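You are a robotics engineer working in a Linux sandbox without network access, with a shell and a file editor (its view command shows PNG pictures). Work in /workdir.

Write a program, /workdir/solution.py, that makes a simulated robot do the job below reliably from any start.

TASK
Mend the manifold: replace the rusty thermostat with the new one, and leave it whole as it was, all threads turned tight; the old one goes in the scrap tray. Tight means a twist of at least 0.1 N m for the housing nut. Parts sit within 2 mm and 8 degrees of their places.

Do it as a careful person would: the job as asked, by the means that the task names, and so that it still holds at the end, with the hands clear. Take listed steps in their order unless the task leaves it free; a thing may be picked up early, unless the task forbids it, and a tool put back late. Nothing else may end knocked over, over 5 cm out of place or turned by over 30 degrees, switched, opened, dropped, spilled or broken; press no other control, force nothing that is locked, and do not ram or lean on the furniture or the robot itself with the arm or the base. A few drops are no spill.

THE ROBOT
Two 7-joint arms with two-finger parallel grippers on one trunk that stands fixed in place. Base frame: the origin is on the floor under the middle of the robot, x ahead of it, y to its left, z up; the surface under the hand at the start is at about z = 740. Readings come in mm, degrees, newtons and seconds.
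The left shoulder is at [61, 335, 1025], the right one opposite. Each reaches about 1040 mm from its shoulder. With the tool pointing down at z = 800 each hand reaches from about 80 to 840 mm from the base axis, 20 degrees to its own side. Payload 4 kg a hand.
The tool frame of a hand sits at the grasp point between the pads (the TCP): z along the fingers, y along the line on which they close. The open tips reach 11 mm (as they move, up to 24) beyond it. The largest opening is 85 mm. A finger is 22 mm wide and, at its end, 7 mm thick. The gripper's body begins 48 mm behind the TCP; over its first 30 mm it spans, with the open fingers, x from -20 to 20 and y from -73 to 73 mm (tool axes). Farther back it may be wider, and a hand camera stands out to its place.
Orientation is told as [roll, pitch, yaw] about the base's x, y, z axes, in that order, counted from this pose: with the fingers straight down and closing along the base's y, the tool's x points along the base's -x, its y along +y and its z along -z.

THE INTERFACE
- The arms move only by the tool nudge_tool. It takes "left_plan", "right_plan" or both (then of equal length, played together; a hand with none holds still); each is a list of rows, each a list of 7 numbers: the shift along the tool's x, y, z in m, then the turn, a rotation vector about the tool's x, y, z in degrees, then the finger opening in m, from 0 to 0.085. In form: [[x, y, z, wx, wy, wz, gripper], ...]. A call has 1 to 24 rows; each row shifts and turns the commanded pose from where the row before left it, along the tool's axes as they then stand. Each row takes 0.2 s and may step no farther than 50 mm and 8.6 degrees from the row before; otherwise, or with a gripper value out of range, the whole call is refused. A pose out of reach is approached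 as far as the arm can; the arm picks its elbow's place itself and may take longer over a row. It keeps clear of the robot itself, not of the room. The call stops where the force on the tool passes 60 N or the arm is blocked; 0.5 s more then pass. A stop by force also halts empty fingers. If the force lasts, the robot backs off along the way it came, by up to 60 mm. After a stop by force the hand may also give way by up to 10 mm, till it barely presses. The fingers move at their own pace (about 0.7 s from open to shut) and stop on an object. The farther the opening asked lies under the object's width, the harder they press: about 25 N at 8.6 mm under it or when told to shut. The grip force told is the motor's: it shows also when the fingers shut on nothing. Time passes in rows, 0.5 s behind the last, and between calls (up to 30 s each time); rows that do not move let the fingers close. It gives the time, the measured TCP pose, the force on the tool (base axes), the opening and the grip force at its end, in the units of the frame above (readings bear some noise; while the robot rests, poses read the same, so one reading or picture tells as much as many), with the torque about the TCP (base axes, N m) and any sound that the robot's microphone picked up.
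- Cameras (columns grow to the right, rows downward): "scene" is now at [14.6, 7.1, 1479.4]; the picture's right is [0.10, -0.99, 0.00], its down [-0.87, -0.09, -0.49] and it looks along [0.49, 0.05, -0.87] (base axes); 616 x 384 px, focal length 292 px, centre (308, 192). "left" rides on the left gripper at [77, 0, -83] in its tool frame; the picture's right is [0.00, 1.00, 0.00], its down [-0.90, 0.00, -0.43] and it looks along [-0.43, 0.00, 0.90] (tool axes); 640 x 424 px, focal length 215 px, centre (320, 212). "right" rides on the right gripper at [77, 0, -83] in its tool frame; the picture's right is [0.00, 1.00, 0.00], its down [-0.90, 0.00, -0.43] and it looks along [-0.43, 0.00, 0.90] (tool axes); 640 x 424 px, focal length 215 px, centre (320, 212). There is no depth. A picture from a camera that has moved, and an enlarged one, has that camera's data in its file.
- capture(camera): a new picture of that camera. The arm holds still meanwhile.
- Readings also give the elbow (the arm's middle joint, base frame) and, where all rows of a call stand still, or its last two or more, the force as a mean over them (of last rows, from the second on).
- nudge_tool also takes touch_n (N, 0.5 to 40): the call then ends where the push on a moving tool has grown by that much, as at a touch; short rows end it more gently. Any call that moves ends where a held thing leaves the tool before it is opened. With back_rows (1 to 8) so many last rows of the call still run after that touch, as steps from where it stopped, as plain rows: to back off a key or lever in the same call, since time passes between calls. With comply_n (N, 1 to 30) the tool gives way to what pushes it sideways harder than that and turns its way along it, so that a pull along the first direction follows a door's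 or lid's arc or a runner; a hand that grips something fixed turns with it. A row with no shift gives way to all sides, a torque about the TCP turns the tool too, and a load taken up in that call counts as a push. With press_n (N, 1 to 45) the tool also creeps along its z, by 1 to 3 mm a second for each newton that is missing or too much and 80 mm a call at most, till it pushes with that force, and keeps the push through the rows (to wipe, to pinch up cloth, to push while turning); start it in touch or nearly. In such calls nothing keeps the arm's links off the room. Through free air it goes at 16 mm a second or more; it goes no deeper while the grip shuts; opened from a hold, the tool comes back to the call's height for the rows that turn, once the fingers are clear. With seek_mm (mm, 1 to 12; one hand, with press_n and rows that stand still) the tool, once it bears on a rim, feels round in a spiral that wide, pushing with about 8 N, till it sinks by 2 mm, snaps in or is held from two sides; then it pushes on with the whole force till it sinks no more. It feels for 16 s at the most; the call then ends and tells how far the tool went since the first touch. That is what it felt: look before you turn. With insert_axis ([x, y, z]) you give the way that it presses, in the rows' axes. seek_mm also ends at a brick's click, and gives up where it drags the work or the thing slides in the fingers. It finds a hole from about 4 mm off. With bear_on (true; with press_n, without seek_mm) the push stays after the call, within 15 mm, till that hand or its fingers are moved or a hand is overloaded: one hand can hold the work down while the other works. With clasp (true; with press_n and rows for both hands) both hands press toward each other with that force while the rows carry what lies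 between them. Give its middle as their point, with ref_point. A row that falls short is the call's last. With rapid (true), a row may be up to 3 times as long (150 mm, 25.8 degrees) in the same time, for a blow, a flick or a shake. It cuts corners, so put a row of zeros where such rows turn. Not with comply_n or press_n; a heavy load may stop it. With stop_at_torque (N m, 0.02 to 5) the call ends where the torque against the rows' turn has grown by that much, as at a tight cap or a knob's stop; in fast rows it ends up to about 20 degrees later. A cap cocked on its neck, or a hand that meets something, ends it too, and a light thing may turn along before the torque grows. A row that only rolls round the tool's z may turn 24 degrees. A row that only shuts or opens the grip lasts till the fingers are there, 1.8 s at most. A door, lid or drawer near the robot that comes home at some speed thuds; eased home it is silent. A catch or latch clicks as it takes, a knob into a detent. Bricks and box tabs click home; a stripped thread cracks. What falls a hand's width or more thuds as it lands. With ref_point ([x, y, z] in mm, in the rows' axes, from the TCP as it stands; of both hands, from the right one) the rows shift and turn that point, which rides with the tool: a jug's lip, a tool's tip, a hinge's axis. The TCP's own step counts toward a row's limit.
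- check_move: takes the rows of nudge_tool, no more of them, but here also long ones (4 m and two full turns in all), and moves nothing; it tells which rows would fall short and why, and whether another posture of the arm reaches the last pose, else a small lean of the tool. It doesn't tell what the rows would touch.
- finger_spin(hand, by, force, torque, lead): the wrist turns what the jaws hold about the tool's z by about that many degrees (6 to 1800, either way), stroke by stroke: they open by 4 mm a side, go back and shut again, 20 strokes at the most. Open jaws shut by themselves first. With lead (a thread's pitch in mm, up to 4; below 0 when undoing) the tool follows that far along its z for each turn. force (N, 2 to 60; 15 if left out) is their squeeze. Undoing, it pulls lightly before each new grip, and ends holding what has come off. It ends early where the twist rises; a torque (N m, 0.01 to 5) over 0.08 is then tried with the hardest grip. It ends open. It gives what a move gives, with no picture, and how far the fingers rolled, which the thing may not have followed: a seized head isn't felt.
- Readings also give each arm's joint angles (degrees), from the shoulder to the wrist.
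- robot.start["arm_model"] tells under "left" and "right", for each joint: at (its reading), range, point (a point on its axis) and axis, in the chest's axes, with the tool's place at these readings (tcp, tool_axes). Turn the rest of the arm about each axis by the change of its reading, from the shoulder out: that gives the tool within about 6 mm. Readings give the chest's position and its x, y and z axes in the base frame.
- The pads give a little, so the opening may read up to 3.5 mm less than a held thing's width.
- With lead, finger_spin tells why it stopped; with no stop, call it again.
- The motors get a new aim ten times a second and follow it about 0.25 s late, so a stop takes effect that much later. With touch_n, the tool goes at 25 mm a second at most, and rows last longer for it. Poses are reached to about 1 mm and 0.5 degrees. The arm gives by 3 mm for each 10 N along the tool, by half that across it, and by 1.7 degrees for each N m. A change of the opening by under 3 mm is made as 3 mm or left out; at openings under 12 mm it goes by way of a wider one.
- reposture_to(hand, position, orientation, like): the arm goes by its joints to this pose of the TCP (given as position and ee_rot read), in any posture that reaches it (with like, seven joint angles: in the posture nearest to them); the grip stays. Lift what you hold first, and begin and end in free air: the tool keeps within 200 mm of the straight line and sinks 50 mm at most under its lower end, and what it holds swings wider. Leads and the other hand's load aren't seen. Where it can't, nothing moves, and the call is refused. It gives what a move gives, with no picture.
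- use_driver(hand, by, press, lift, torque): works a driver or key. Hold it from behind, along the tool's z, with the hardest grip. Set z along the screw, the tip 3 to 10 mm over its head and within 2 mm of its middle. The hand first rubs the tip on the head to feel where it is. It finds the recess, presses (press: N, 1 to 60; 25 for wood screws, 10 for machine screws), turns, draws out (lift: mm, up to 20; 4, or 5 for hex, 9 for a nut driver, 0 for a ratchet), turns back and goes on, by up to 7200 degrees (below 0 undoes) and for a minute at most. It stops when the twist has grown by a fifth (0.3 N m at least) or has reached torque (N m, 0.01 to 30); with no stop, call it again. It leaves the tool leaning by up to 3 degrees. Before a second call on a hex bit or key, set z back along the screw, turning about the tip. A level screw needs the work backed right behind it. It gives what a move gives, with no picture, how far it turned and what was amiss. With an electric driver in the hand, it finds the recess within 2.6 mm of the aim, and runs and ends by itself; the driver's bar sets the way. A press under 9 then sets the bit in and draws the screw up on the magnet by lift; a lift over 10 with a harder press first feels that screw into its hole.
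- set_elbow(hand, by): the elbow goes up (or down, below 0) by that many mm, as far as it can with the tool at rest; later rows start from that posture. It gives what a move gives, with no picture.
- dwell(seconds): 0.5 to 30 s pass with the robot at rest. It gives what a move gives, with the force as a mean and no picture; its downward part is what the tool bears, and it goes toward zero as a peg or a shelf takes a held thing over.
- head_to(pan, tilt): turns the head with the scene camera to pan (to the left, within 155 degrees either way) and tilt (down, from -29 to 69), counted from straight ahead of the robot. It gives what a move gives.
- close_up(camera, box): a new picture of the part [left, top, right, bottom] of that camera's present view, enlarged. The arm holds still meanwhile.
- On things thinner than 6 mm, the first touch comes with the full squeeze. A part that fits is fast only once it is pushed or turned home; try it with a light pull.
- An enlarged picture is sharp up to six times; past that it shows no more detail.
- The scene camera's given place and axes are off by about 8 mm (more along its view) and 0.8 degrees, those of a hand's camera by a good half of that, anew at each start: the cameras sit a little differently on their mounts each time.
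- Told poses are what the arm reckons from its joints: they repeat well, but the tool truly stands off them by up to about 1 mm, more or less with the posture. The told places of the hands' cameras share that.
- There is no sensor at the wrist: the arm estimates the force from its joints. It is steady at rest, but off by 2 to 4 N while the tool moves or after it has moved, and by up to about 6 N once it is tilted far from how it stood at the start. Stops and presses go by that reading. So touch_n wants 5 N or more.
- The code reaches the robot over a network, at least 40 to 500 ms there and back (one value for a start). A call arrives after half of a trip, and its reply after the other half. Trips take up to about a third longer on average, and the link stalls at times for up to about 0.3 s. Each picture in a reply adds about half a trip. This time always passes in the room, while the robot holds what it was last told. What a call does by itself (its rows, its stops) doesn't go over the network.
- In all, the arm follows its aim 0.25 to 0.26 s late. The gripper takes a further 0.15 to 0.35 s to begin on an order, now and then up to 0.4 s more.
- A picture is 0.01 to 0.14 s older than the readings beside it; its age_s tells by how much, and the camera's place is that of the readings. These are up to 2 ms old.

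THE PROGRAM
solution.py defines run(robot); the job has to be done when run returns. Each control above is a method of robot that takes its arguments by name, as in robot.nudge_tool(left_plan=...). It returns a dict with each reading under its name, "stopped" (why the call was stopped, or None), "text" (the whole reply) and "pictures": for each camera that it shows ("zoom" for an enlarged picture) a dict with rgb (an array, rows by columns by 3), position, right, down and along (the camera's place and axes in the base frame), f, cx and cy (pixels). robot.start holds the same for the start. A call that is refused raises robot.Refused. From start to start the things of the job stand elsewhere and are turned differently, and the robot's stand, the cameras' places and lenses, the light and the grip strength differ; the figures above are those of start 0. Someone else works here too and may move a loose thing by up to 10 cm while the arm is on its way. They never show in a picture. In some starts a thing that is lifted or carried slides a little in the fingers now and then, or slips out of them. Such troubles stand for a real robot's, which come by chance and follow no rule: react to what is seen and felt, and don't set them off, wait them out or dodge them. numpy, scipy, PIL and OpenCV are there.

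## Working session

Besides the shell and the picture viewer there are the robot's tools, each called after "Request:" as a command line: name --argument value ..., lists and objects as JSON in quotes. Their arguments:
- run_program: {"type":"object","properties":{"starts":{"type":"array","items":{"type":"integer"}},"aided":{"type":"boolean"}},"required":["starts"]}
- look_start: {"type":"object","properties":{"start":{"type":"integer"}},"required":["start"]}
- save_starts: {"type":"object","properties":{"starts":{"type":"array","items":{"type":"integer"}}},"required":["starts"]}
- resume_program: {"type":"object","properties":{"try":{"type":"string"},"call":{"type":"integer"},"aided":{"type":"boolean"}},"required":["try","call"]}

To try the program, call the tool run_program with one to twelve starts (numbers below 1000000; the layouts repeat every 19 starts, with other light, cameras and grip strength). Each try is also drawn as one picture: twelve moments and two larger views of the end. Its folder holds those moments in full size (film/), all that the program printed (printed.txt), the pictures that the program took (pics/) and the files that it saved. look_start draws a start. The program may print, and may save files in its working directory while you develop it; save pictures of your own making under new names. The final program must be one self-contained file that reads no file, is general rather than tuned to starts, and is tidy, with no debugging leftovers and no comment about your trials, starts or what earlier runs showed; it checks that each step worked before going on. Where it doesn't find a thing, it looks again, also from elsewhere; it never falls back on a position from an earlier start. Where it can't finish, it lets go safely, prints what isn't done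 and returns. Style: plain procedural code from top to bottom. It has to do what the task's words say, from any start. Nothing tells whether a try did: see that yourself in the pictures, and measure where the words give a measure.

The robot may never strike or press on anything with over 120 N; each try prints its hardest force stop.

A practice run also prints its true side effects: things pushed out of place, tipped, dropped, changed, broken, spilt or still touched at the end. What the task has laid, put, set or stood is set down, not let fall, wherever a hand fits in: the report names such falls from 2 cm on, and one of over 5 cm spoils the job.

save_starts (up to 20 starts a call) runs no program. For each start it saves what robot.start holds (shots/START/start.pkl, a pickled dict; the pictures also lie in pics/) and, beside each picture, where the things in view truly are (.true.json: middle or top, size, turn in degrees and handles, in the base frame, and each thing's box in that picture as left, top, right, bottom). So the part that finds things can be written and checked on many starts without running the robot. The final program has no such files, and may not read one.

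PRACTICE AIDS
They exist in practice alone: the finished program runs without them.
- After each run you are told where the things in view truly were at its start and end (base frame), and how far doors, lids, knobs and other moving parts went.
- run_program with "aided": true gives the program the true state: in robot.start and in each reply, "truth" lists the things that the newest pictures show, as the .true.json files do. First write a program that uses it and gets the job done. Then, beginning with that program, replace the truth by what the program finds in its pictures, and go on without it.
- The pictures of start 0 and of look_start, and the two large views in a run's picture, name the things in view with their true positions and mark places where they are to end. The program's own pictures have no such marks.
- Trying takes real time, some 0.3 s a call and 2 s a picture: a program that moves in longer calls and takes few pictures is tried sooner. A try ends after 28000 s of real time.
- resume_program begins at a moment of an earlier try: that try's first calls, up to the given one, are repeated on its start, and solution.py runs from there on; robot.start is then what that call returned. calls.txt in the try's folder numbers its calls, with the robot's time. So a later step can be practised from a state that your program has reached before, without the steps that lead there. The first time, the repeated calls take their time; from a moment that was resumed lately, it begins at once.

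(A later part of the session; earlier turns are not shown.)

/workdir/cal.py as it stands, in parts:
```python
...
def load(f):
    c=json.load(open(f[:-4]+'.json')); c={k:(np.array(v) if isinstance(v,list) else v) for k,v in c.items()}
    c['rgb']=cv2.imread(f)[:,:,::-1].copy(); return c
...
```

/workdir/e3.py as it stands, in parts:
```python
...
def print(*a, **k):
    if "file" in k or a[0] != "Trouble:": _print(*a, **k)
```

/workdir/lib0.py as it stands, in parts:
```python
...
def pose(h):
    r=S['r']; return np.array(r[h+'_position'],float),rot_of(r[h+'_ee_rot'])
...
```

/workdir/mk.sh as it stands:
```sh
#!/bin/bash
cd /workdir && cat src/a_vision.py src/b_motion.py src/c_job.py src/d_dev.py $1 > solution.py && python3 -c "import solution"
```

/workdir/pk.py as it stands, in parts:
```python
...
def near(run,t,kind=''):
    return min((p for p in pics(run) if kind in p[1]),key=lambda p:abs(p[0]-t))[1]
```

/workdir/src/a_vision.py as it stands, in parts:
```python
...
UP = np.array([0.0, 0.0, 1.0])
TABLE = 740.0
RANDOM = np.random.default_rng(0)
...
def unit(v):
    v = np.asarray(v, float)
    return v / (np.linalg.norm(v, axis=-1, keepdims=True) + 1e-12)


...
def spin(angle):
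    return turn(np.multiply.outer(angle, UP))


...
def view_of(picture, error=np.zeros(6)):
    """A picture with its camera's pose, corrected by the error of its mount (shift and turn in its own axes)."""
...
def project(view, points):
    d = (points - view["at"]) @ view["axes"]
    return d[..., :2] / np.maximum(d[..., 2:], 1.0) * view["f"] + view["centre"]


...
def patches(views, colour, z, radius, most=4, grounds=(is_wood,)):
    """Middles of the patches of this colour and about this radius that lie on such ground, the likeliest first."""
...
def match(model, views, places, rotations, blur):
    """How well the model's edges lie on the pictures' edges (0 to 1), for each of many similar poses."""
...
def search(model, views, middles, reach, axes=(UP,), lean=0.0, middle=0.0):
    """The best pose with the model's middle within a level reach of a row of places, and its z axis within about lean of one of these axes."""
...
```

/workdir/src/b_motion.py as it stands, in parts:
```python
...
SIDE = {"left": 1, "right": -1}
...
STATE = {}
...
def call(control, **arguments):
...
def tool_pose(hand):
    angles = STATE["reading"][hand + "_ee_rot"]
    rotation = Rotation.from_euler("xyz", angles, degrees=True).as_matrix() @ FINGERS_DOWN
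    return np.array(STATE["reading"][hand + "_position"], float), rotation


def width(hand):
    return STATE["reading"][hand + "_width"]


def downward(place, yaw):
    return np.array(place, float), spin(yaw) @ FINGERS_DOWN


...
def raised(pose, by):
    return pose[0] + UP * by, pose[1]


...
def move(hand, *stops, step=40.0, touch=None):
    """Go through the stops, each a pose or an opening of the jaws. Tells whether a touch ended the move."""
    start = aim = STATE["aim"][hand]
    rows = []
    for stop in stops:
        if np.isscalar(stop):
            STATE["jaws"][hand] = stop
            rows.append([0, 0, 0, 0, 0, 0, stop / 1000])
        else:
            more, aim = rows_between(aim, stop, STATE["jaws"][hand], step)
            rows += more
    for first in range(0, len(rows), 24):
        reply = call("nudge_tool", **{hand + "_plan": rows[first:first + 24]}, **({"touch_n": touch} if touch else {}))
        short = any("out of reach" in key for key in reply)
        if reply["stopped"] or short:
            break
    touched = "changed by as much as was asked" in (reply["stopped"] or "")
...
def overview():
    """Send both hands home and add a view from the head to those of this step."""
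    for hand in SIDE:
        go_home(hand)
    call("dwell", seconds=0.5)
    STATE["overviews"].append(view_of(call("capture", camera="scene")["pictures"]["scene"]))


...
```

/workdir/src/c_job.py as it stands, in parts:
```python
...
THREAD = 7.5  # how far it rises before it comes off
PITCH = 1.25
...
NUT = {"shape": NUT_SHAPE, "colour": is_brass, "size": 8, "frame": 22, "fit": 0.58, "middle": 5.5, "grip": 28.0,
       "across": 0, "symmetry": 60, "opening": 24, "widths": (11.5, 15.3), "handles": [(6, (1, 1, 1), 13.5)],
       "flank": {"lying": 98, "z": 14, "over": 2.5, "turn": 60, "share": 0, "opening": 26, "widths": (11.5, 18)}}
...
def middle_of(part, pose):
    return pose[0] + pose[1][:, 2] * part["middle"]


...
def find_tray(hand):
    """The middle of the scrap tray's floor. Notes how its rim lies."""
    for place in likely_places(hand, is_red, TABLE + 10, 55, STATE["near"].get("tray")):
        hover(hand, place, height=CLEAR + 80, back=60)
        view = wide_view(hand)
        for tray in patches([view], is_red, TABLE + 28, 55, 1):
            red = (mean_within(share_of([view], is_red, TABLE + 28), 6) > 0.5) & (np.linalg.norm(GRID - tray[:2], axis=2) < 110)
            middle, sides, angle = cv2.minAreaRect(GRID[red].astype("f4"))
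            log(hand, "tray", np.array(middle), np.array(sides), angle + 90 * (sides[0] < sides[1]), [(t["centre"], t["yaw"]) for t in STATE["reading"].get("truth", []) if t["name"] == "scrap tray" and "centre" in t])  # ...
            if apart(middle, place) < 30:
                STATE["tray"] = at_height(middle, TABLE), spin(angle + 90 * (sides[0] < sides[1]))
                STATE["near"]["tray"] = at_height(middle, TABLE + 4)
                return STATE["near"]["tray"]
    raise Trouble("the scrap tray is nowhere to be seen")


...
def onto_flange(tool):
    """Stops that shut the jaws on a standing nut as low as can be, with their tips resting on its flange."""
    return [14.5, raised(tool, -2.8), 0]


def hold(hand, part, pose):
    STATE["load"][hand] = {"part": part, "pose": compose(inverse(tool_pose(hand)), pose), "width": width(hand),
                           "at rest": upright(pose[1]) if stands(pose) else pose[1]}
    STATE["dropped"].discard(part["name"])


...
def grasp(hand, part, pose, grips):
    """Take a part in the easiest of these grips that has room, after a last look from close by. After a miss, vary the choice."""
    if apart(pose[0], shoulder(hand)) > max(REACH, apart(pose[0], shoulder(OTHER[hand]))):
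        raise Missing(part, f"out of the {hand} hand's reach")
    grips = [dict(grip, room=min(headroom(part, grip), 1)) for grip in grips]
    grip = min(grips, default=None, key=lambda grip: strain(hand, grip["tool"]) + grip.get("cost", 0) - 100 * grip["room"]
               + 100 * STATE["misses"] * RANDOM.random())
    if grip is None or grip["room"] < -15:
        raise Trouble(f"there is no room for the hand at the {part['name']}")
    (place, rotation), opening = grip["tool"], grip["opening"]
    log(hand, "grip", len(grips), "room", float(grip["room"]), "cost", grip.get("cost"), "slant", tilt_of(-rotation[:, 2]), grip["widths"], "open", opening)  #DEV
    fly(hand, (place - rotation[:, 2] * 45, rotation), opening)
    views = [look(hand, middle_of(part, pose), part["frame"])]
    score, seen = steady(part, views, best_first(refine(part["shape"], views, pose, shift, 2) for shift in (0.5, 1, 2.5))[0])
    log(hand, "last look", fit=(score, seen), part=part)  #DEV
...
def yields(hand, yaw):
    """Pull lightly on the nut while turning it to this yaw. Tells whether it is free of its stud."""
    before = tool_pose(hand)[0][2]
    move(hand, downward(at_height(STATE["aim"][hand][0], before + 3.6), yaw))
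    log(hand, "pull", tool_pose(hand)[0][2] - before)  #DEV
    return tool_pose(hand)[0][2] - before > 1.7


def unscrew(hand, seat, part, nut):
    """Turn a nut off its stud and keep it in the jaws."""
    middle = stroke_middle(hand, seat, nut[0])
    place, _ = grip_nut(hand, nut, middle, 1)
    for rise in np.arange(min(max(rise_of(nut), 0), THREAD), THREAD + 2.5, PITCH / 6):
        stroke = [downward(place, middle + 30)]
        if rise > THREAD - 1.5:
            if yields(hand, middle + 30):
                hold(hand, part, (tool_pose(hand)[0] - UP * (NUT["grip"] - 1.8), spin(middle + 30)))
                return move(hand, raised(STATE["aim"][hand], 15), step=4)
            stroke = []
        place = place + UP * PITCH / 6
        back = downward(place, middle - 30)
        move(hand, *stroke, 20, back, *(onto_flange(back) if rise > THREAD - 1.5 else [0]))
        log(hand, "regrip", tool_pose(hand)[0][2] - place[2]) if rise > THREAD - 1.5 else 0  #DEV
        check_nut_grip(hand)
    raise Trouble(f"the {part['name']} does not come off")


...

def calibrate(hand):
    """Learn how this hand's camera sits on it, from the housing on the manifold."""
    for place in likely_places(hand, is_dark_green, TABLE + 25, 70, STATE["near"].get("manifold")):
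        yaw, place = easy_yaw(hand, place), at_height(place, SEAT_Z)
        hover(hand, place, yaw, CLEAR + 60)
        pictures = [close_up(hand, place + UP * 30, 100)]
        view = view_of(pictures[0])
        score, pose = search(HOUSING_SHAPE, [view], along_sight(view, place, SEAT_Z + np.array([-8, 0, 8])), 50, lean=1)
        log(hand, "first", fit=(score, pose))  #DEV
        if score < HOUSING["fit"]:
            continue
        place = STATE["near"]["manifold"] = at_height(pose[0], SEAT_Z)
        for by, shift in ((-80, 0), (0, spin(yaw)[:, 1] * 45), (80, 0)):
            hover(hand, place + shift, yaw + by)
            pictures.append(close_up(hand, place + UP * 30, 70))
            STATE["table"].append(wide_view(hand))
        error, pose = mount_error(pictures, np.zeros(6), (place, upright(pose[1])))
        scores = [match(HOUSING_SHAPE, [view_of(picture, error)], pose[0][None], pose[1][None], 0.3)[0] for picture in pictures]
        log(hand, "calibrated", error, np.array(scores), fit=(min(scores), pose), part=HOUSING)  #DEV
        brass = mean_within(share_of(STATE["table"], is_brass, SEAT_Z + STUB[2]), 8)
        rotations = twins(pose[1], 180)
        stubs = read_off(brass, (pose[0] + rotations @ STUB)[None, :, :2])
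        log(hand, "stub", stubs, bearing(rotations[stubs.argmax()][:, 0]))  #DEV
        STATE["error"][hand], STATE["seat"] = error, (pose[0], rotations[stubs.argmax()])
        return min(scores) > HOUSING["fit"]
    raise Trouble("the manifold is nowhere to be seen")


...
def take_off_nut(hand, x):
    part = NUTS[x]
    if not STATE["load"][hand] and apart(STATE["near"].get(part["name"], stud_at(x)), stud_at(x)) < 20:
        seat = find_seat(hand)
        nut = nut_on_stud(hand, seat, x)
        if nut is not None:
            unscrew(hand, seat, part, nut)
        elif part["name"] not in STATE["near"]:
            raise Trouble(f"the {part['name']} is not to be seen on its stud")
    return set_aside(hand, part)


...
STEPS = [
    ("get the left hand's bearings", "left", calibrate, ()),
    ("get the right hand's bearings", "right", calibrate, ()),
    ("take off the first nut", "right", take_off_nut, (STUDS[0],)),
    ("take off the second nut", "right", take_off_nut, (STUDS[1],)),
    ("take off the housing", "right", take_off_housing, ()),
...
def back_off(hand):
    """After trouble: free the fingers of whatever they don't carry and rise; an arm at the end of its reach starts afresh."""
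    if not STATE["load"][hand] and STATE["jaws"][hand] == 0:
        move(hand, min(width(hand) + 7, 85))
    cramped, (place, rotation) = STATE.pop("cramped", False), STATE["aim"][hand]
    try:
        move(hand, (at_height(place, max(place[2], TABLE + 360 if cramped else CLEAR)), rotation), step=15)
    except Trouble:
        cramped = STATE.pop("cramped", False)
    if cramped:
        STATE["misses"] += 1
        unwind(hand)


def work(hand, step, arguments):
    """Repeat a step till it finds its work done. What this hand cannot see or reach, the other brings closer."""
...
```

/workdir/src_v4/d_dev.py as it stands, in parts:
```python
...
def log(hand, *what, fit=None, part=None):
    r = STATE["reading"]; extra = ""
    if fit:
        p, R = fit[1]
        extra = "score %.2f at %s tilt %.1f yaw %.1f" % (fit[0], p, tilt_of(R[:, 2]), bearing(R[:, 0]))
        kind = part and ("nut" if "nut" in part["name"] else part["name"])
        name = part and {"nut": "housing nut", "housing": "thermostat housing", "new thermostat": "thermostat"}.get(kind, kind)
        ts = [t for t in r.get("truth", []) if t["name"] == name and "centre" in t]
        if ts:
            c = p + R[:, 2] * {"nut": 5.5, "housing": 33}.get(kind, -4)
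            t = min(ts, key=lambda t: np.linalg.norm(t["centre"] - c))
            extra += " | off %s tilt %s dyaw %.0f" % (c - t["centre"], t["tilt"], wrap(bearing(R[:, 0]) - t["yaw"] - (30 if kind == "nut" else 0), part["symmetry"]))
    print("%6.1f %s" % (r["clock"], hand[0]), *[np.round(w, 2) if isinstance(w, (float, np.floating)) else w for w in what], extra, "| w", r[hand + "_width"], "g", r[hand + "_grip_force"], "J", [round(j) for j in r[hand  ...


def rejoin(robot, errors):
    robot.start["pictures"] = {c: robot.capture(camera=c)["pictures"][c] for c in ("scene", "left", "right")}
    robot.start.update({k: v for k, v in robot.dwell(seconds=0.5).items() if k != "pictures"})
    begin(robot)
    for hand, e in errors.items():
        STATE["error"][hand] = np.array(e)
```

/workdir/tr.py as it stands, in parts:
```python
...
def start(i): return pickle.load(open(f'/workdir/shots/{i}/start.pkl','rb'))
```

View /tmp/m.png

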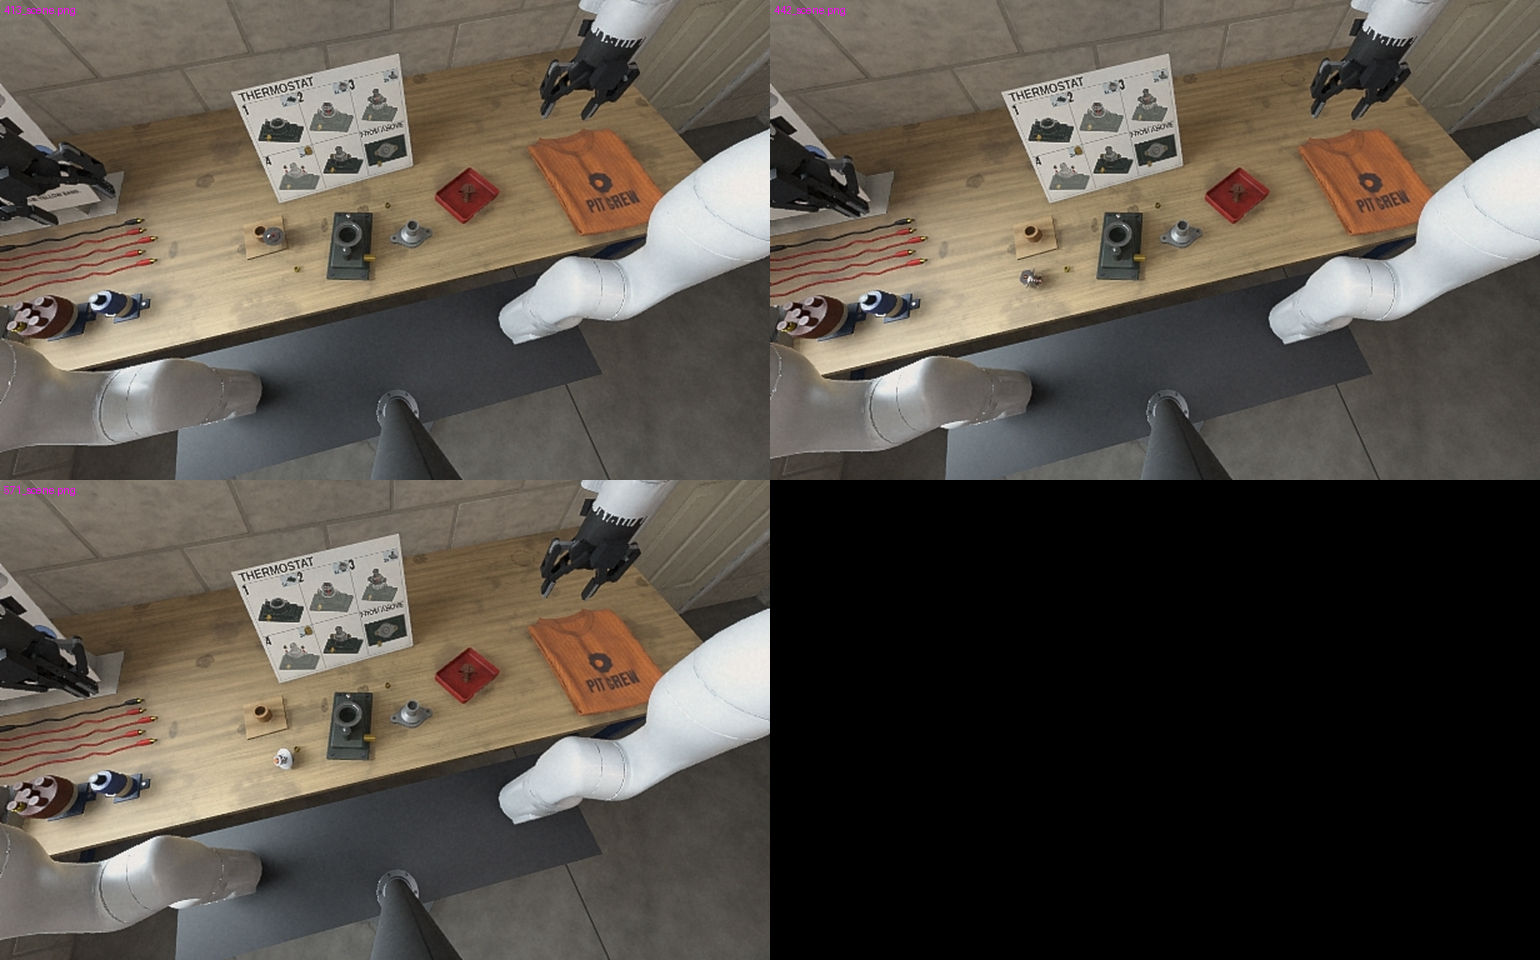

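```bash
cd /workdir && grep -E "recognise 2 (first|second)" runs/025_start17/log.txt | head -3 | cut -c1-120; cat runs/025_start17/pics/571_scene.json; cat runs/025_start17/pics/000_scene.json; cat cal.py | head -20; python3 - <<'EOF'
from dv import *
v=view_of(load('runs/025_start17/pics/571_scene.png'))
im=v['rgb'].copy()
im=cv2.resize(im,None,fx=4,fy=4,interpolation=cv2.INTER_CUBIC)
for p in [(296,209,759),(356,26,812),(439,254,780),(428,-329,768),(343,-141,770)]:
    u=(project(v,np.array(p,float))+0.5)*4
    cv2.circle(im,tuple(int(x) for x in u),5,(255,0,255),-1)
from PIL import Image
Image.fromarray(im[500:1000,600:1700]).save('/tmp/m.png')
EOF
```

```text
 279.2 r recognise 2 first nut 0.72 score 0.72 at [ 455.7  -101.88  740.92] tilt 0.0 yaw 14.8 | off [-0.3  -0.88  1.42] 
 503.5 r recognise 2 second nut 0.74 score 0.73 at [321.33 177.84 741.41] tilt 0.0 yaw 135.3 | off [-0.67 -0.16  1.91] t
1611.7 r recognise 2 first nut 0.78 score 0.76 at [ 456.11 -101.36  740.93] tilt 0.0 yaw 74.4 | off [ 0.11 -0.36  1.43] 
{"position": [9.5, -15.5, 1476.1], "right": [-0.2297, -0.9733, 0.0], "down": [-0.8702, 0.2054, -0.4478], "along": [0.4358, -0.1029, -0.8941], "f": 236.6, "cx": 308.0, "cy": 192.0, "age_s": 0.095}{"position": [9.5, -15.5, 1476.1], "right": [-0.2293, -0.9734, 0.0], "down": [-0.8703, 0.205, -0.4478], "along": [0.4359, -0.1027, -0.8941], "f": 236.6, "cx": 308.0, "cy": 192.0, "age_s": 0.116}import numpy as np, cv2, json, glob, sys, time
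from scipy.spatial.transform import Rotation as Rot
from scipy.optimize import least_squares
np.set_printoptions(precision=2,suppress=True,linewidth=200)
def load(f):
    c=json.load(open(f[:-4]+'.json')); c={k:(np.array(v) if isinstance(v,list) else v) for k,v in c.items()}
    c['rgb']=cv2.imread(f)[:,:,::-1].copy(); return c
def axes(c):
    A=np.stack([c['right'],c['down'],c['along']],1); u,_,vt=np.linalg.svd(A); return u@vt
def fix(c,m):
    A=axes(c); return dict(c,p=c['position']+A@m[:3],A=A@Rot.from_rotvec(m[3:6],degrees=True).as_matrix())
def proj(c,P):
    d=(np.asarray(P,float)-c['p'])@c['A']; return d[...,:2]/d[...,2:]*c['f']+[c['cx'],c['cy']]
def rays(c,uv):
    d=np.concatenate([(np.asarray(uv,float)-[c['cx'],c['cy']])/c['f'],np.ones(np.shape(uv)[:-1]+(1,))],-1)@c['A'].T
    return d/np.linalg.norm(d,axis=-1,keepdims=True)
def onz(c,uv,z):
    d=rays(c,uv); return c['p']+d*((z-c['p'][2])/d[...,2:])
def topview(c,x0,y0,n,res,z=740):
    g=np.arange(n)*res
```

View /tmp/m.png

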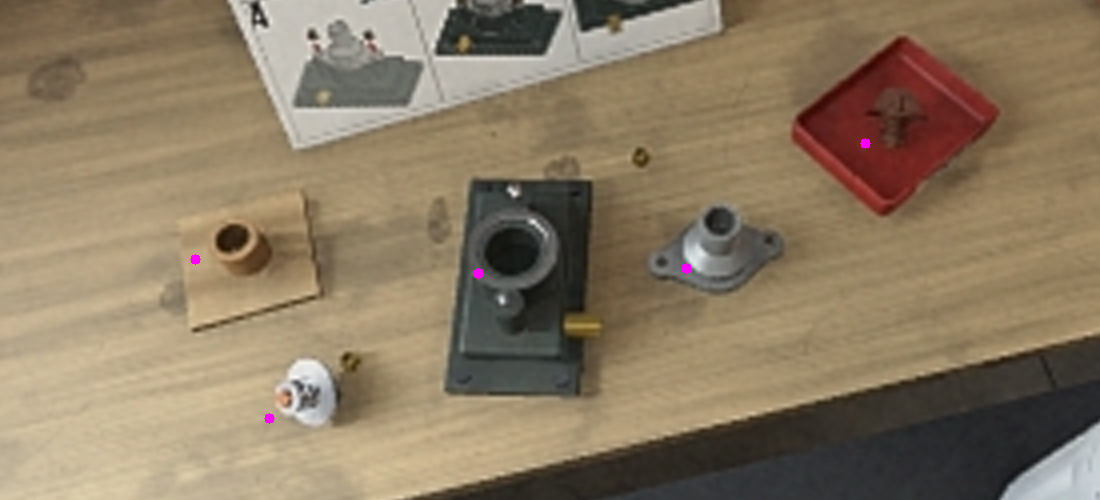

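```bash
cd /workdir && ls shots | tr '\n' ' '; cat tr.py; python3 - <<'EOF'
from dv import *
import pickle
res=[]
for s in sorted(int(x) for x in __import__('os').listdir('shots')):
    st=pickle.load(open(f'shots/{s}/start.pkl','rb'))
    v=view_of(st['pictures']['scene'])
    T=json.load(open(glob.glob(f'shots/{s}/pics/*scene*.true.json')[0]))
    T=T if isinstance(T,list) else T.get('things',T)
    def tru(n): 
        c=[t for t in T if t['name']==n and 'centre' in t]
        return np.array(c[0]['centre']) if c else None
    m=patches([v],is_dark_green,TABLE+25,70,1); t=patches([v],is_red,TABLE+10,55,1)
    h,tr=tru('thermostat housing'),tru('scrap tray')
    if h is None or tr is None or not m or not t: print(s,'missing'); continue
    a,b=(m[0]-h)[:2],(t[0]-tr)[:2]
    print(s,a,b,a-b); res.append(np.r_[a,b,a-b])
res=np.array(res); print(np.median(res,0),res.std(0))
EOF
```

```text
0 1 10 11 12 13 14 15 16 17 18 19 2 20 21 22 23 24 25 26 27 28 29 3 30 31 32 33 34 35 36 37 4 5 6 7 8 9 import json,pickle,numpy as np
def truth(i):
    T={}
    for c in ['scene','left','right']:
        for t in json.load(open(f'/workdir/shots/{i}/pics/000_{c}.true.json'))['things']:
            if 'centre' in t: T[(t['name'],tuple(t['centre']))]=t
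    R={}
    for (n,c),t in T.items(): R.setdefault(n,[]).append(t)
    return R
def start(i): return pickle.load(open(f'/workdir/shots/{i}/start.pkl','rb'))
0 [-31.25   1.03] [-11.86   0.72] [-19.39   0.31]
1 [-17.01 -30.62] [  3.15 -41.83] [-20.15  11.21]
2 [-6.5   7.85] [14.9   5.11] [-21.4    2.75]
3 [-21.76  -4.12] [-3.11 -4.15] [-18.65   0.03]
4 missing
5 [-23.66  -8.64] [10.44 -5.9 ] [-34.11  -2.74]
6 [-22.88  -5.86] [-9.76 -5.92] [-13.12   0.07]
7 [-22.31   3.93] [-11.75  12.91] [-10.56  -8.98]
8 [ -5.83 -31.66] [  6.97 -13.26] [-12.8 -18.4]
9 [-1.2  -4.05] [16.26 -7.74] [-17.46   3.69]
10 [-6.94  3.84] [19.52  6.13] [-26.46  -2.3 ]
11 [-15.71  -2.42] [ 5.84 -7.57] [-21.55   5.15]
12 [-36.53   0.62] [-17.55  -1.21] [-18.98   1.82]
13 [-10.96   3.61] [7.75 4.42] [-18.71  -0.82]
14 [-19.42  -4.8 ] [-2.27 -0.29] [-17.15  -4.51]
15 [-31.93  -2.95] [-0.98  3.75] [-30.95  -6.71]
16 [-17.47  -9.15] [  5.13 -21.97] [-22.6   12.82]
17 missing
18 [-5.75  3.35] [11.87  5.88] [-17.63  -2.53]
19 [-28.64   4.8 ] [-6.72 -0.29] [-21.91   5.09]
20 [-5.3  15.06] [14.57 14.71] [-19.87   0.35]
21 [-8.82 -5.74] [ 13.29 -14.13] [-22.11   8.39]
22 [-8.55 -4.2 ] [  9.84 -11.6 ] [-18.39   7.4 ]
23 [-20.99 -15.35] [-7.97 -8.88] [-13.02  -6.46]
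24 [-39.14  -4.63] [-7.53 -1.41] [-31.61  -3.22]
25 [-16.97  -6.36] [ 6.02 -5.48] [-22.99  -0.88]
26 [-15.5   -0.89] [-0.07  4.78] [-15.44  -5.66]
27 [  7.71 -37.71] [ 21.73 -16.98] [-14.01 -20.73]
28 [-7.56 -7.66] [10.56 -8.42] [-18.12   0.76]
29 [-29.22  -3.64] [-3.06 -3.9 ] [-26.17   0.26]
30 [-28.13  11.3 ] [-3.76  3.64] [-24.37   7.67]
31 [-9.25 13.53] [11.33 12.68] [-20.58   0.86]
32 [-13.34   3.29] [4.89 1.78] [-18.22   1.51]
33 [-16.86   6.4 ] [1.47 3.87] [-18.33   2.53]
34 [-10.02 -18.29] [ 17.25 -19.89] [-27.27   1.6 ]
35 [-26.31   0.62] [-1.83 -1.71] [-24.48   2.32]
36 [-20.88  -5.31] [-1.29 -2.99] [-19.59  -2.32]
37 [-14.08   0.36] [ 4.6  -0.39] [-18.68   0.75]
[-16.91  -3.3    4.74  -1.56 -19.49   0.33] [10.3  11.35  9.59 10.72  5.21  6.65]
```

```bash
cd /workdir && python3 - <<'EOF'
p='src/b_motion.py'; s=open(p).read()
s=s.replace('''    STATE["overviews"].append(view_of(call("capture", camera="scene")["pictures"]["scene"]))
''','''    picture = call("capture", camera="scene")["pictures"]["scene"]
    STATE["overviews"].append(dict(STATE["table"][0], rgb=np.asarray(picture["rgb"], np.uint8)))
''')
open(p,'w').write(s)
p='src/c_job.py'; s=open(p).read()
s=s.replace('''def calibrate(hand):
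''','''def align_head():
    """Shift the head's camera so that it sees the manifold where the hands do. The housing hides the far side from it."""
    head, seat = STATE["overviews"][0], STATE["seat"][0]
    for patch in patches([head], is_dark_green, TABLE + 25, 70):
        shift = (seat - patch - unit(seat - head["at"]) * 38) * [1, 1, 0]
        log("left", "head", shift)  #DEV
        if np.linalg.norm(shift) < 70:
            STATE["table"][0] = dict(head, at=head["at"] + shift)


def calibrate(hand):
''')
s=s.replace('''        STATE["error"][hand], STATE["seat"] = error, (pose[0], rotations[stubs.argmax()])
''','''        STATE["error"][hand], STATE["seat"] = error, (pose[0], rotations[stubs.argmax()])
        align_head()
''')
s=s.replace('''               + 100 * STATE["misses"] * RANDOM.random())''','''               - 15 * STATE["misses"] * RANDOM.gumbel())''')
s=s.replace('''        stroke = [downward(place, middle + 30)]
        if rise > THREAD - 1.5:
            if yields(hand, middle + 30):
                hold(hand, part, (tool_pose(hand)[0] - UP * (NUT["grip"] - 1.8), spin(middle + 30)))
                return move(hand, raised(STATE["aim"][hand], 15), step=4)
            stroke = []
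        place = place + UP * PITCH / 6
        back = downward(place, middle - 30)
        move(hand, *stroke, 20, back, *(onto_flange(back) if rise > THREAD - 1.5 else [0]))
''','''        if rise > THREAD - 1.5 and yields(hand, middle + 30):
            hold(hand, part, (tool_pose(hand)[0] - UP * (NUT["grip"] - 1.8), spin(middle + 30)))
            return move(hand, raised(STATE["aim"][hand], 15), step=4)
        stroke, place = downward(place, middle + 30), place + UP * PITCH / 6
        back = downward(place, middle - 30)
        move(hand, stroke, 20, back, *(onto_flange(back) if rise > THREAD - 1.5 else [0]))
''')
s=s.replace('''        if nut is not None:
            unscrew(hand, seat, part, nut)
''','''        if nut is not None:
            STATE["near"][part["name"]] = middle_of(part, nut)
            unscrew(hand, seat, part, nut)
''')
open(p,'w').write(s)
EOF
python3 - <<'EOF'
from dv import *
import pickle,re
res=[]
for d in sorted(glob.glob('runs/025_start*')):
    fs=sorted(glob.glob(d+'/pics/*_scene.png'),key=lambda f:int(f.split('/')[-1].split('_')[0]))
    v=view_of(load(fs[1]))
    L=open(d+'/log.txt').read()
    seat=np.array(re.search(r'r calibrated.*? at \[(.*?)\]',L)[1].split(),float)
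    m=re.search(r'r tray \[(.*?)\]',L)
    ms=patches([v],is_dark_green,TABLE+25,70)
    sh=[(seat-p-unit(seat-v['at'])*38)[:2] for p in ms]
    t=patches([v],is_red,TABLE+18,55,1)
    print(d,sh, m and np.array(m[1].split(),float)-t[0][:2])
EOF
```

```text
runs/025_start10 [array([-14.27,  -4.22]), array([  57.09, -579.57]), array([-300.4 ,  238.26]), array([234.93, -75.48])] [-15.15 -10.26]
runs/025_start13 [array([-10.6 ,  -1.57]), array([-235.05,   91.91]), array([241.31, 313.9 ]), array([-12.93,  -9.47])] None
runs/025_start14 [array([-3.24,  6.65]), array([  92.36, -636.69]), array([-218.23,   99.98]), array([267.24, 280.16])] [ 6.15 -5.54]
runs/025_start17 [array([-15.93,  31.63]), array([   8.24, -542.95]), array([ -91.89, -167.11]), array([-329.86,  191.98])] [-18.65  31.19]
runs/025_start18 [array([-16.6 ,  -2.73]), array([-222.47,   40.62]), array([264.79, -19.84]), array([ 263.53, -135.71])] [-5.99 -8.17]
runs/025_start2 [array([-12.51,  -2.23]), array([  34.56, -678.34]), array([-16.92,  -9.99]), array([-292.96,   87.7 ])] [-9.61 -9.06]
runs/025_start3 [array([1.47, 7.29]), array([  50.63, -678.42]), array([ 1.41, -4.15]), array([-258.04,  111.07])] [ 6.47 -0.19]
runs/025_start4 [array([-12.29,   1.07]), array([-1.94, -8.2 ]), array([  72.61, -527.36]), array([-233.41,  190.28])] [-3.83  3.34]
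runs/025_start5 [array([ 2.17, 10.72]), array([  42.4, -644.7]), array([-259.55,   91.94]), array([197.77, 222.68])] [-4.76  0.61]
runs/025_start6 [array([5.26, 6.8 ]), array([-193.69,   27.83]), array([  60.18, -622.55]), array([204.35, 325.39])] [14.98  1.72]
```

```bash
cd /workdir && python3 - <<'EOF'
p='src/c_job.py'; s=open(p).read()
s=s.replace('''    head, seat = STATE["overviews"][0], STATE["seat"][0]
    for patch in patches([head], is_dark_green, TABLE + 25, 70):
        shift = (seat - patch - unit(seat - head["at"]) * 38) * [1, 1, 0]
''','''    head = STATE["overviews"][0]
    for patch in patches([head], is_dark_green, TABLE + 25, 70, 1):
        shift = (STATE["seat"][0] - patch - [20, 0, 0]) * [1, 1, 0]
''')
open(p,'w').write(s)
EOF
cat > rs.py <<'EOF'
"""rs.py RUN TIME [last step offset]: writes x2.py, which goes on with the job from that moment (hands empty)."""
import sys,re
run,T=sys.argv[1],float(sys.argv[2]); more=int(sys.argv[3]) if len(sys.argv)>3 else 99
err={};near={};step=-1;seat=None
for l in open(f'runs/{run}/log.txt'):
    m=re.match(r'\s*([\d.]+) ([lr]) (.*)',l)
    if not m or float(m[1])>T: continue
    h={'l':'left','r':'right'}[m[2]]; r=m[3]; f=lambda s:[float(x) for x in s.split()]
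    if r.startswith('STEP'): step+=1
    if r.startswith('calibrated'):
        err[h]=f(re.search(r'\[(.*?)\]',r)[1]); seat=f(re.search(r'at \[(.*?)\]',r)[1])
    if r.startswith('stub'): yaw=float(re.search(r'\]\] (\S+)',r)[1])
    k=re.match(r'recognise 2 (.*?) [\d.]+ score ([\d.]+) at \[(.*?)\]',r)
    if k and float(k[2])>0.5:
        p=f(k[3]); p[2]+={'housing':30}.get(k[1],5 if 'nut' in k[1] else 0); near[k[1]]=p
    k=re.match(r'tray \[(.*?)\]',r)
    if k: near['tray']=f(k[1])+[744]
for a in sys.argv[4:]:
    n,p=a.split('='); near[n]=[float(x) for x in p.split(',')]
call=max(int(l.split()[0]) for l in open(f'runs/{run}/calls.txt') if float(l.split()[1])<=T+0.05)
open('x2.py','w').write(f'''

def run(robot):
    rejoin(robot, {err})
    STATE["seat"] = np.array({seat}), spin({yaw})
    STATE["near"].update({{k: np.array(v) for k, v in {near}.items()}})
    STATE["taken"] = []
    for hand in SIDE:
        STATE["jaws"][hand] = 0 if width(hand) < 2 else width(hand)
        back_off(hand)
    for what, hand, step, arguments in STEPS[{step}:{step+1+more}]:
        log(hand, "STEP", what)
        STATE.update(working=None, overviews=[])
        if not work(hand, step, arguments):
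            return print("Not done:", what)
    print("Done")
    for hand in ("right", "left"):
        work(hand, withdraw, ())
''')
print('call',call,'step',step,near)
EOF
python3 rs.py 025_start13 435.2 0 "second nut=442,-3.6,827" && ./mk.sh x2.py
```

```text
call 171 step 3 {'first nut': [319.02, -134.06, 745.32], 'second nut': [442.0, -3.6, 827.0]}
```

Request:
resume_program --try "runs/025_start13" --call 171 --aided true

```text
start 13: the program ran to its end; ended at 453 s after 35 calls; force stops 0; side effects: none; picture: runs/027_start13/film.png
truly, at the start (base frame, mm): water manifold middle [424.0, -47.0, 785.0], turned -105.0 degrees; thermostat middle [394.0, 280.0, 773.0], turned -82.0 degrees; thermostat housing middle [431.0, -49.0, 845.0], turned -105.0 degrees; housing nut middle [443.0, -4.0, 827.0], turned -105.0 degrees; housing nut middle [419.0, -94.0, 827.0], turned -105.0 degrees; scrap tray top [423.0, -257.0, 744.0], turned -91.0 degrees; scrap tray middle [423.0, -257.0, 754.0], turned -91.0 degrees; thermostat leaflet middle [657.0, -14.0, 873.0], turned -83.0 degrees; spare part board middle [379.0, 330.0, 760.0], turned -95.0 degrees
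truly, at the end (base frame, mm): water manifold middle [424.0, -47.0, 785.0], turned -105.0 degrees; thermostat middle [394.0, 280.0, 773.0], turned -82.0 degrees; thermostat housing middle [431.0, -49.0, 845.0], turned -105.0 degrees; housing nut middle [498.0, 69.0, 748.0], turned 71.0 degrees; housing nut middle [320.0, -135.0, 745.0], turned -44.0 degrees; scrap tray top [423.0, -257.0, 744.0], turned -91.0 degrees; thermostat leaflet middle [657.0, -14.0, 873.0], turned -83.0 degrees; scrap tray middle [423.0, -257.0, 754.0], turned -91.0 degrees; spare part board middle [379.0, 330.0, 760.0], turned -95.0 degrees; red plug middle [437.0, 617.0, 748.0], turned 0.0 degrees; red plug middle [507.0, 622.0, 748.0], turned 0.0 degrees; red plug middle [472.0, 652.0, 748.0], turned 0.0 degrees; red plug middle [542.0, 657.0, 748.0], turned 0.0 degrees; black plug middle [577.0, 667.0, 748.0], turned 0.0 degrees
Trouble: nudge_tool was refused (0.0852 is not a number from 0 to 0.085)
Trouble: nudge_tool was refused (0.0852 is not a number from 0 to 0.085)
Trouble: nudge_tool was refused (0.0852 is not a number from 0 to 0.085)
Trouble: nudge_tool was refused (0.0852 is not a number from 0 to 0.085)
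Trouble: nudge_tool was refused (0.0852 is not a number from 0 to 0.085)
Trouble: nudge_tool was refused (0.0852 is not a number from 0 to 0.085)
Trouble: nudge_tool was refused (0.0852 is not a number from 0 to 0.085)
Trouble: nudge_tool was refused (0.0852 is not a number from 0 to 0.085)
Trouble: nudge_tool was refused (0.0852 is not a number from 0 to 0.085)
Trouble: nudge_tool was refused (0.0852 is not a number from 0 to 0.085)
Trouble: nudge_tool was refused (0.0852 is not a number from 0 to 0.085)
Trouble: nudge_tool was refused (0.0852 is not a number from 0 to 0.085)
Trouble: nudge_tool was refused (0.0852 is not a number from 0 to 0.085)
Trouble: nudge_tool was refused (0.0852 is not a number from 0 to 0.085)
Not done: take off the second nut
```

```bash
cd /workdir && grep -v drift runs/027_start13/log.txt | cut -c1-200
```

```text
 440.7 r STEP take off the second nut  | w 7.9 g 0.1 J [80, 52, 78, 88, -51, 82, 46]
 440.7 r TROUBLE nudge_tool was refused (0.0852 is not a number from 0 to 0.085)  | w 7.9 g 0.1 J [80, 52, 78, 88, -51, 82, 46]
 441.6 r TROUBLE nudge_tool was refused (0.0852 is not a number from 0 to 0.085)  | w 7.9 g 0.1 J [80, 52, 78, 88, -51, 82, 46]
 442.5 r TROUBLE nudge_tool was refused (0.0852 is not a number from 0 to 0.085)  | w 7.9 g 0.0 J [80, 52, 78, 88, -51, 82, 46]
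 443.4 r TROUBLE nudge_tool was refused (0.0852 is not a number from 0 to 0.085)  | w 7.9 g 0.2 J [80, 52, 78, 88, -51, 82, 46]
 444.2 r TROUBLE nudge_tool was refused (0.0852 is not a number from 0 to 0.085)  | w 7.9 g 0.1 J [80, 52, 78, 88, -51, 82, 46]
 445.2 r TROUBLE nudge_tool was refused (0.0852 is not a number from 0 to 0.085)  | w 7.9 g 0.1 J [80, 52, 78, 88, -51, 82, 46]
 446.1 r TROUBLE nudge_tool was refused (0.0852 is not a number from 0 to 0.085)  | w 7.9 g 0.1 J [80, 52, 78, 88, -51, 82, 46]
 447.0 r TROUBLE nudge_tool was refused (0.0852 is not a number from 0 to 0.085)  | w 7.9 g 0.0 J [80, 52, 78, 88, -51, 82, 46]
 447.9 r TROUBLE nudge_tool was refused (0.0852 is not a number from 0 to 0.085)  | w 7.9 g 0.0 J [80, 52, 78, 88, -51, 82, 46]
 448.8 r TROUBLE nudge_tool was refused (0.0852 is not a number from 0 to 0.085)  | w 7.9 g 0.1 J [80, 52, 78, 88, -51, 82, 46]
 449.7 r TROUBLE nudge_tool was refused (0.0852 is not a number from 0 to 0.085)  | w 7.9 g 0.1 J [80, 52, 78, 88, -51, 82, 46]
 450.6 r TROUBLE nudge_tool was refused (0.0852 is not a number from 0 to 0.085)  | w 7.9 g 0.0 J [80, 52, 78, 88, -51, 82, 46]
 451.5 r TROUBLE nudge_tool was refused (0.0852 is not a number from 0 to 0.085)  | w 7.9 g 0.1 J [80, 52, 78, 88, -51, 82, 46]
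 452.4 r TROUBLE nudge_tool was refused (0.0852 is not a number from 0 to 0.085)  | w 7.9 g 0.0 J [80, 52, 78, 88, -51, 82, 46]
```

```bash
cd /workdir && python3 - <<'EOF'
p='src/b_motion.py'; s=open(p).read()
s=s.replace('''            STATE["jaws"][hand] = stop
            rows.append([0, 0, 0, 0, 0, 0, stop / 1000])
''','''            STATE["jaws"][hand] = min(stop, 85)
            rows.append([0, 0, 0, 0, 0, 0, STATE["jaws"][hand] / 1000])
''')
open(p,'w').write(s)
p='src/c_job.py'; s=open(p).read()
s=s.replace("move(hand, min(width(hand) + 7, 85))","move(hand, width(hand) + 7)")
open(p,'w').write(s)
EOF
sed -i 's/if width(hand) < 2 else width(hand)/if width(hand) < 2 else min(width(hand), 85)/' rs.py; python3 rs.py 025_start13 435.2 0 "second nut=442,-3.6,827" && ./mk.sh x2.py
```

```text
call 171 step 3 {'first nut': [319.02, -134.06, 745.32], 'second nut': [442.0, -3.6, 827.0]}
```

Request:
resume_program --try "runs/025_start13" --call 171 --aided true

```text
start 13: the program ran to its end; ended at 610 s after 113 calls; force stops 0; side effects: none; picture: runs/028_start13/film.png
truly, at the start (base frame, mm): water manifold middle [424.0, -47.0, 785.0], turned -105.0 degrees; thermostat middle [394.0, 280.0, 773.0], turned -82.0 degrees; thermostat housing middle [431.0, -49.0, 845.0], turned -105.0 degrees; housing nut middle [443.0, -4.0, 827.0], turned -105.0 degrees; housing nut middle [419.0, -94.0, 827.0], turned -105.0 degrees; scrap tray top [423.0, -257.0, 744.0], turned -91.0 degrees; scrap tray middle [423.0, -257.0, 754.0], turned -91.0 degrees; thermostat leaflet middle [657.0, -14.0, 873.0], turned -83.0 degrees; spare part board middle [379.0, 330.0, 760.0], turned -95.0 degrees
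truly, at the end (base frame, mm): water manifold middle [424.0, -47.0, 785.0], turned -105.0 degrees; thermostat middle [394.0, 280.0, 773.0], turned -82.0 degrees; thermostat housing middle [431.0, -49.0, 845.0], turned -105.0 degrees; housing nut middle [415.0, 135.0, 745.0], turned 85.0 degrees; housing nut middle [320.0, -135.0, 745.0], turned -44.0 degrees; scrap tray top [423.0, -257.0, 744.0], turned -91.0 degrees; spare part board middle [379.0, 330.0, 760.0], turned -95.0 degrees; red plug middle [437.0, 617.0, 748.0], turned 0.0 degrees; scrap tray middle [423.0, -257.0, 754.0], turned -91.0 degrees; red plug middle [507.0, 622.0, 748.0], turned 0.0 degrees; orange t-shirt middle [388.0, -670.0, 751.0], its own corners (two of the hem, then the upper outer ends) [[546.0, -624.0, 748.0], [546.0, -716.0, 750.0], [443.0, -770.0, 750.0], [443.0, -569.0, 750.0]], the middle of its top edge [571.0, -669.0, 742.0], 29% lying open; red plug middle [472.0, 652.0, 748.0], turned 0.0 degrees; red plug middle [542.0, 657.0, 748.0], turned 0.0 degrees; black plug middle [577.0, 667.0, 748.0], turned 0.0 degrees
Done
```

```bash
cd /workdir && grep -v drift runs/028_start13/log.txt | cut -c1-200
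```

```text
 441.3 r STEP take off the second nut  | w 7.9 g 0.1 J [80, 52, 78, 88, -51, 82, 46]
 451.4 r repostured [ 380.2 -440.5 1069.6] None  | w 7.9 g 0.1 J [-14, 4, 6, 98, 0, 78, 2]
 456.6 r seat score 0.74 at [429.13 -48.8  812.  ] tilt 0.0 yaw 74.8 | w 7.9 g 0.1 J [20, 23, -23, 104, 11, 56, -12]
 463.2 r nut on stud score 0.30 at [443.83  -0.8  818.7 ] tilt 0.0 yaw 45.6 | off [-54.17 -69.8   76.2 ] tilt 103 dyaw 5 | w 7.9 g 0.0 J [22, 36, -31, 84, 20, 65, 18]
 478.3 r repostured [ 380.1 -440.2 1069.5] None  | w 7.9 g 0.0 J [-24, 4, -5, 98, 0, 78, 1]
 479.4 r changes [array([ 174., -513.,  748.]), array([ 152.25, -477.75,  748.  ]), array([ 167.89, -534.22,  748.  ]), array([ 151.5, -573. ,  748. ])]  | w 7.9 g 0.1 J [-24, 4, -6, 98, 0, 78, 1]
 482.9 r lookout [442.   -3.6 827. ] 0 [array([495.67,  68.33, 748.  ])]  | w 7.9 g 0.1 J [26, 29, -25, 68, 12, 86, -10]
 484.3 r recognise 1 second nut 0.3 score 0.76 at [497.73  73.97 747.81] tilt 103.0 yaw -40.6 | off [-2.02 -0.1  -1.43] tilt 103 dyaw -22 | w 7.9 g 0.0 J [26, 29, -25, 68, 12, 86, -10]
 488.5 r recognise 1 second nut 0.33 score 0.75 at [497.76  73.82 748.34] tilt 103.3 yaw -40.2 | off [-2.   -0.23 -0.92] tilt 103 dyaw -21 | w 7.9 g 0.0 J [31, 46, -24, 63, 18, 74, -2]
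 492.6 r recognise 1 second nut 0.3 score 0.79 at [498.08  73.5  747.69] tilt 103.0 yaw 161.3 | off [-1.63 -0.58 -1.54] tilt 103 dyaw 0 | w 7.9 g 0.1 J [16, 63, -76, 62, 59, 91, 47]
 492.6 r recognise 2 second nut 0.28 score 0.74 at [497.79  73.82 748.8 ] tilt 102.9 yaw -39.8 | off [-1.88 -0.28 -0.42] tilt 103 dyaw -21 | w 7.9 g 0.1 J [16, 63, -76, 62, 59, 91, 47]
 492.6 r spot [ 636. -420.] 57.5 55 119.0  | w 7.9 g 0.1 J [16, 63, -76, 62, 59, 91, 47]
 492.6 r grip 2 room 1.0 cost None slant 0.0 (11.5, 18) open 26  | w 7.9 g 0.1 J [16, 63, -76, 62, 59, 91, 47]
 499.9 r last look score 0.82 at [498.04  74.21 749.17] tilt 102.9 yaw 140.1 | off [-1.68  0.14 -0.06] tilt 103 dyaw -21 | w 25.9 g 0.1 J [15, 67, -64, 72, 59, 75, -6]
 504.4 r grasp False [-0.79 -0.34 -0.46]  | w 14.8 g 39.7 J [16, 70, -61, 74, 61, 71, -8]
 514.6 r load [ 0.03 -0.07 -0.36] -0.12 [ 5.42 -2.25 -1.26] score 0.82 at [ 635.57 -419.84  770.76] tilt 100.8 yaw -23.2 | off [-0.67  1.51 -0.27] tilt 101 dyaw 18 | w 14.8 g 39.7 J [-23, 57, -32, 73,
 519.6 r lowered [-0.12 -0.51  0.16]  | w 14.8 g 39.9 J [-20, 62, -30, 65, 30, 67, -111]
 526.9 r recognise 1 second nut 0.31 score 0.73 at [ 635.6  -420.83  748.12] tilt 102.5 yaw -28.7 | off [-1.62  0.48 -1.07] tilt 103 dyaw -20 | w 29.5 g 0.1 J [-32, 54, -56, 65, 43, 81, -9]
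 531.1 r recognise 1 second nut 0.29 score 0.77 at [ 636.24 -420.71  748.29] tilt 102.0 yaw -28.3 | off [-0.97  0.61 -0.86] tilt 103 dyaw -19 | w 29.5 g 0.0 J [-35, 62, -75, 64, 58, 90, 54]
 531.1 r recognise 2 second nut 0.23 score 0.66 at [ 635.95 -420.7   748.94] tilt 103.5 yaw -32.3 | off [-1.28  0.6  -0.34] tilt 103 dyaw -23 | w 29.5 g 0.0 J [-35, 62, -75, 64, 58, 90, 54]
 531.1 r spot [ 636. -420.] 57.5 55 119.0  | w 29.5 g 0.0 J [-35, 62, -75, 64, 58, 90, 54]
 531.1 r grip 1 room 1.0 cost None slant 0.0 (11.5, 18) open 26  | w 29.5 g 0.0 J [-35, 62, -75, 64, 58, 90, 54]
 537.0 r last look score 0.94 at [ 636.08 -420.63  749.3 ] tilt 102.5 yaw 11.7 | off [-1.11  0.68  0.11] tilt 103 dyaw 21 | w 26.4 g 0.1 J [-36, 70, -71, 72, 64, 79, 51]
 541.5 r grasp False [-0.43  0.15 -0.1 ]  | w 14.8 g 39.9 J [-36, 73, -68, 74, 66, 75, 50]
 547.8 r load [ 0.67 -0.8   0.5 ] 3.36 [ 4.14  0.55 -1.26] score 0.75 at [ 634.79 -419.49  768.64] tilt 42.8 yaw -52.8 | off [-0.84  2.23  1.68] tilt 43 dyaw 7 | w 14.8 g 39.2 J [-54, 99, -92, 51, 39,
 552.6 r lowered [ 0.22 -0.34  1.59]  | w 14.8 g 39.5 J [-58, 101, -90, 57, 40, 78, 89]
 560.1 r recognise 1 second nut 0.8 score 0.79 at [ 634.92 -424.06  741.27] tilt 0.0 yaw 56.0 | off [-1.08  0.94  1.77] tilt 0 dyaw 1 | w 29.5 g 0.0 J [-32, 53, -55, 65, 42, 81, -24]
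 564.5 r recognise 1 second nut 0.86 score 0.86 at [ 634.85 -423.84  740.52] tilt 0.0 yaw 174.5 | off [-1.15  1.16  1.02] tilt 0 dyaw -1 | w 29.5 g 0.1 J [-35, 58, -68, 65, 52, 86, 41]
 564.5 r recognise 2 second nut 0.8 score 0.81 at [ 634.78 -423.99  740.39] tilt 0.0 yaw 174.7 | off [-1.22  1.01  0.89] tilt 0 dyaw -0 | w 29.5 g 0.1 J [-35, 58, -68, 65, 52, 86, 41]
 564.5 r grip 6 room 1.0 cost None slant 0.0 (11.5, 15.3) open 24  | w 29.5 g 0.1 J [-35, 58, -68, 65, 52, 86, 41]
 568.6 r last look score 0.94 at [ 634.78 -423.79  740.3 ] tilt 0.0 yaw 54.7 | off [-1.22  1.21  0.8 ] tilt 0 dyaw -0 | w 23.6 g 0.1 J [-36, 65, -62, 73, 57, 74, 29]
 573.5 r grasp False [-0.58 -0.51 -2.1 ]  | w 12.8 g 39.9 J [-36, 69, -60, 74, 60, 70, 27]
 575.3 r spot [414. 135.] 59.99 35.0 95.0  | w 12.8 g 39.9 J [-36, 66, -62, 73, 58, 73, 28]
 581.9 r load [ 0.15 -1.25 -0.38] -0.6 [-0.   -0.3  -0.23] score 0.74 at [412.82 136.06 762.48] tilt 0.0 yaw 54.8 | off [-1.18  1.06  0.98] tilt 0 dyaw -0 | w 12.8 g 40.2 J [28, 64, -55, 73, 53, 68, -
 586.7 r lowered [0.23 0.76 1.18]  | w 12.8 g 40.0 J [28, 66, -54, 74, 55, 66, -32]
 591.8 r recognise 1 second nut 0.84 score 0.84 at [413.96 135.05 740.59] tilt 0.0 yaw 115.2 | off [-1.04  0.05  1.09] tilt 0 dyaw 0 | w 28.1 g 0.0 J [26, 61, -73, 64, 57, 89, 0]
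 595.5 r recognise 1 second nut 0.79 score 0.78 at [413.99 135.15 739.74] tilt 0.0 yaw 175.5 | off [-1.01  0.15  0.24] tilt 0 dyaw 1 | w 28.1 g 0.1 J [25, 67, -84, 64, 67, 96, 67]
 595.5 r recognise 2 second nut 0.78 score 0.77 at [413.88 135.11 740.68] tilt 0.0 yaw 174.6 | off [-1.12  0.11  1.18] tilt 0 dyaw -0 | w 28.1 g 0.1 J [25, 67, -84, 64, 67, 96, 67]
 606.2 r repostured [ 379.7 -439.9 1070.3] None  | w 28.1 g 0.1 J [-22, 4, -3, 98, 0, 78, 1]
```

```bash
cd /workdir && ./mk.sh
```

```text
(no output)
```

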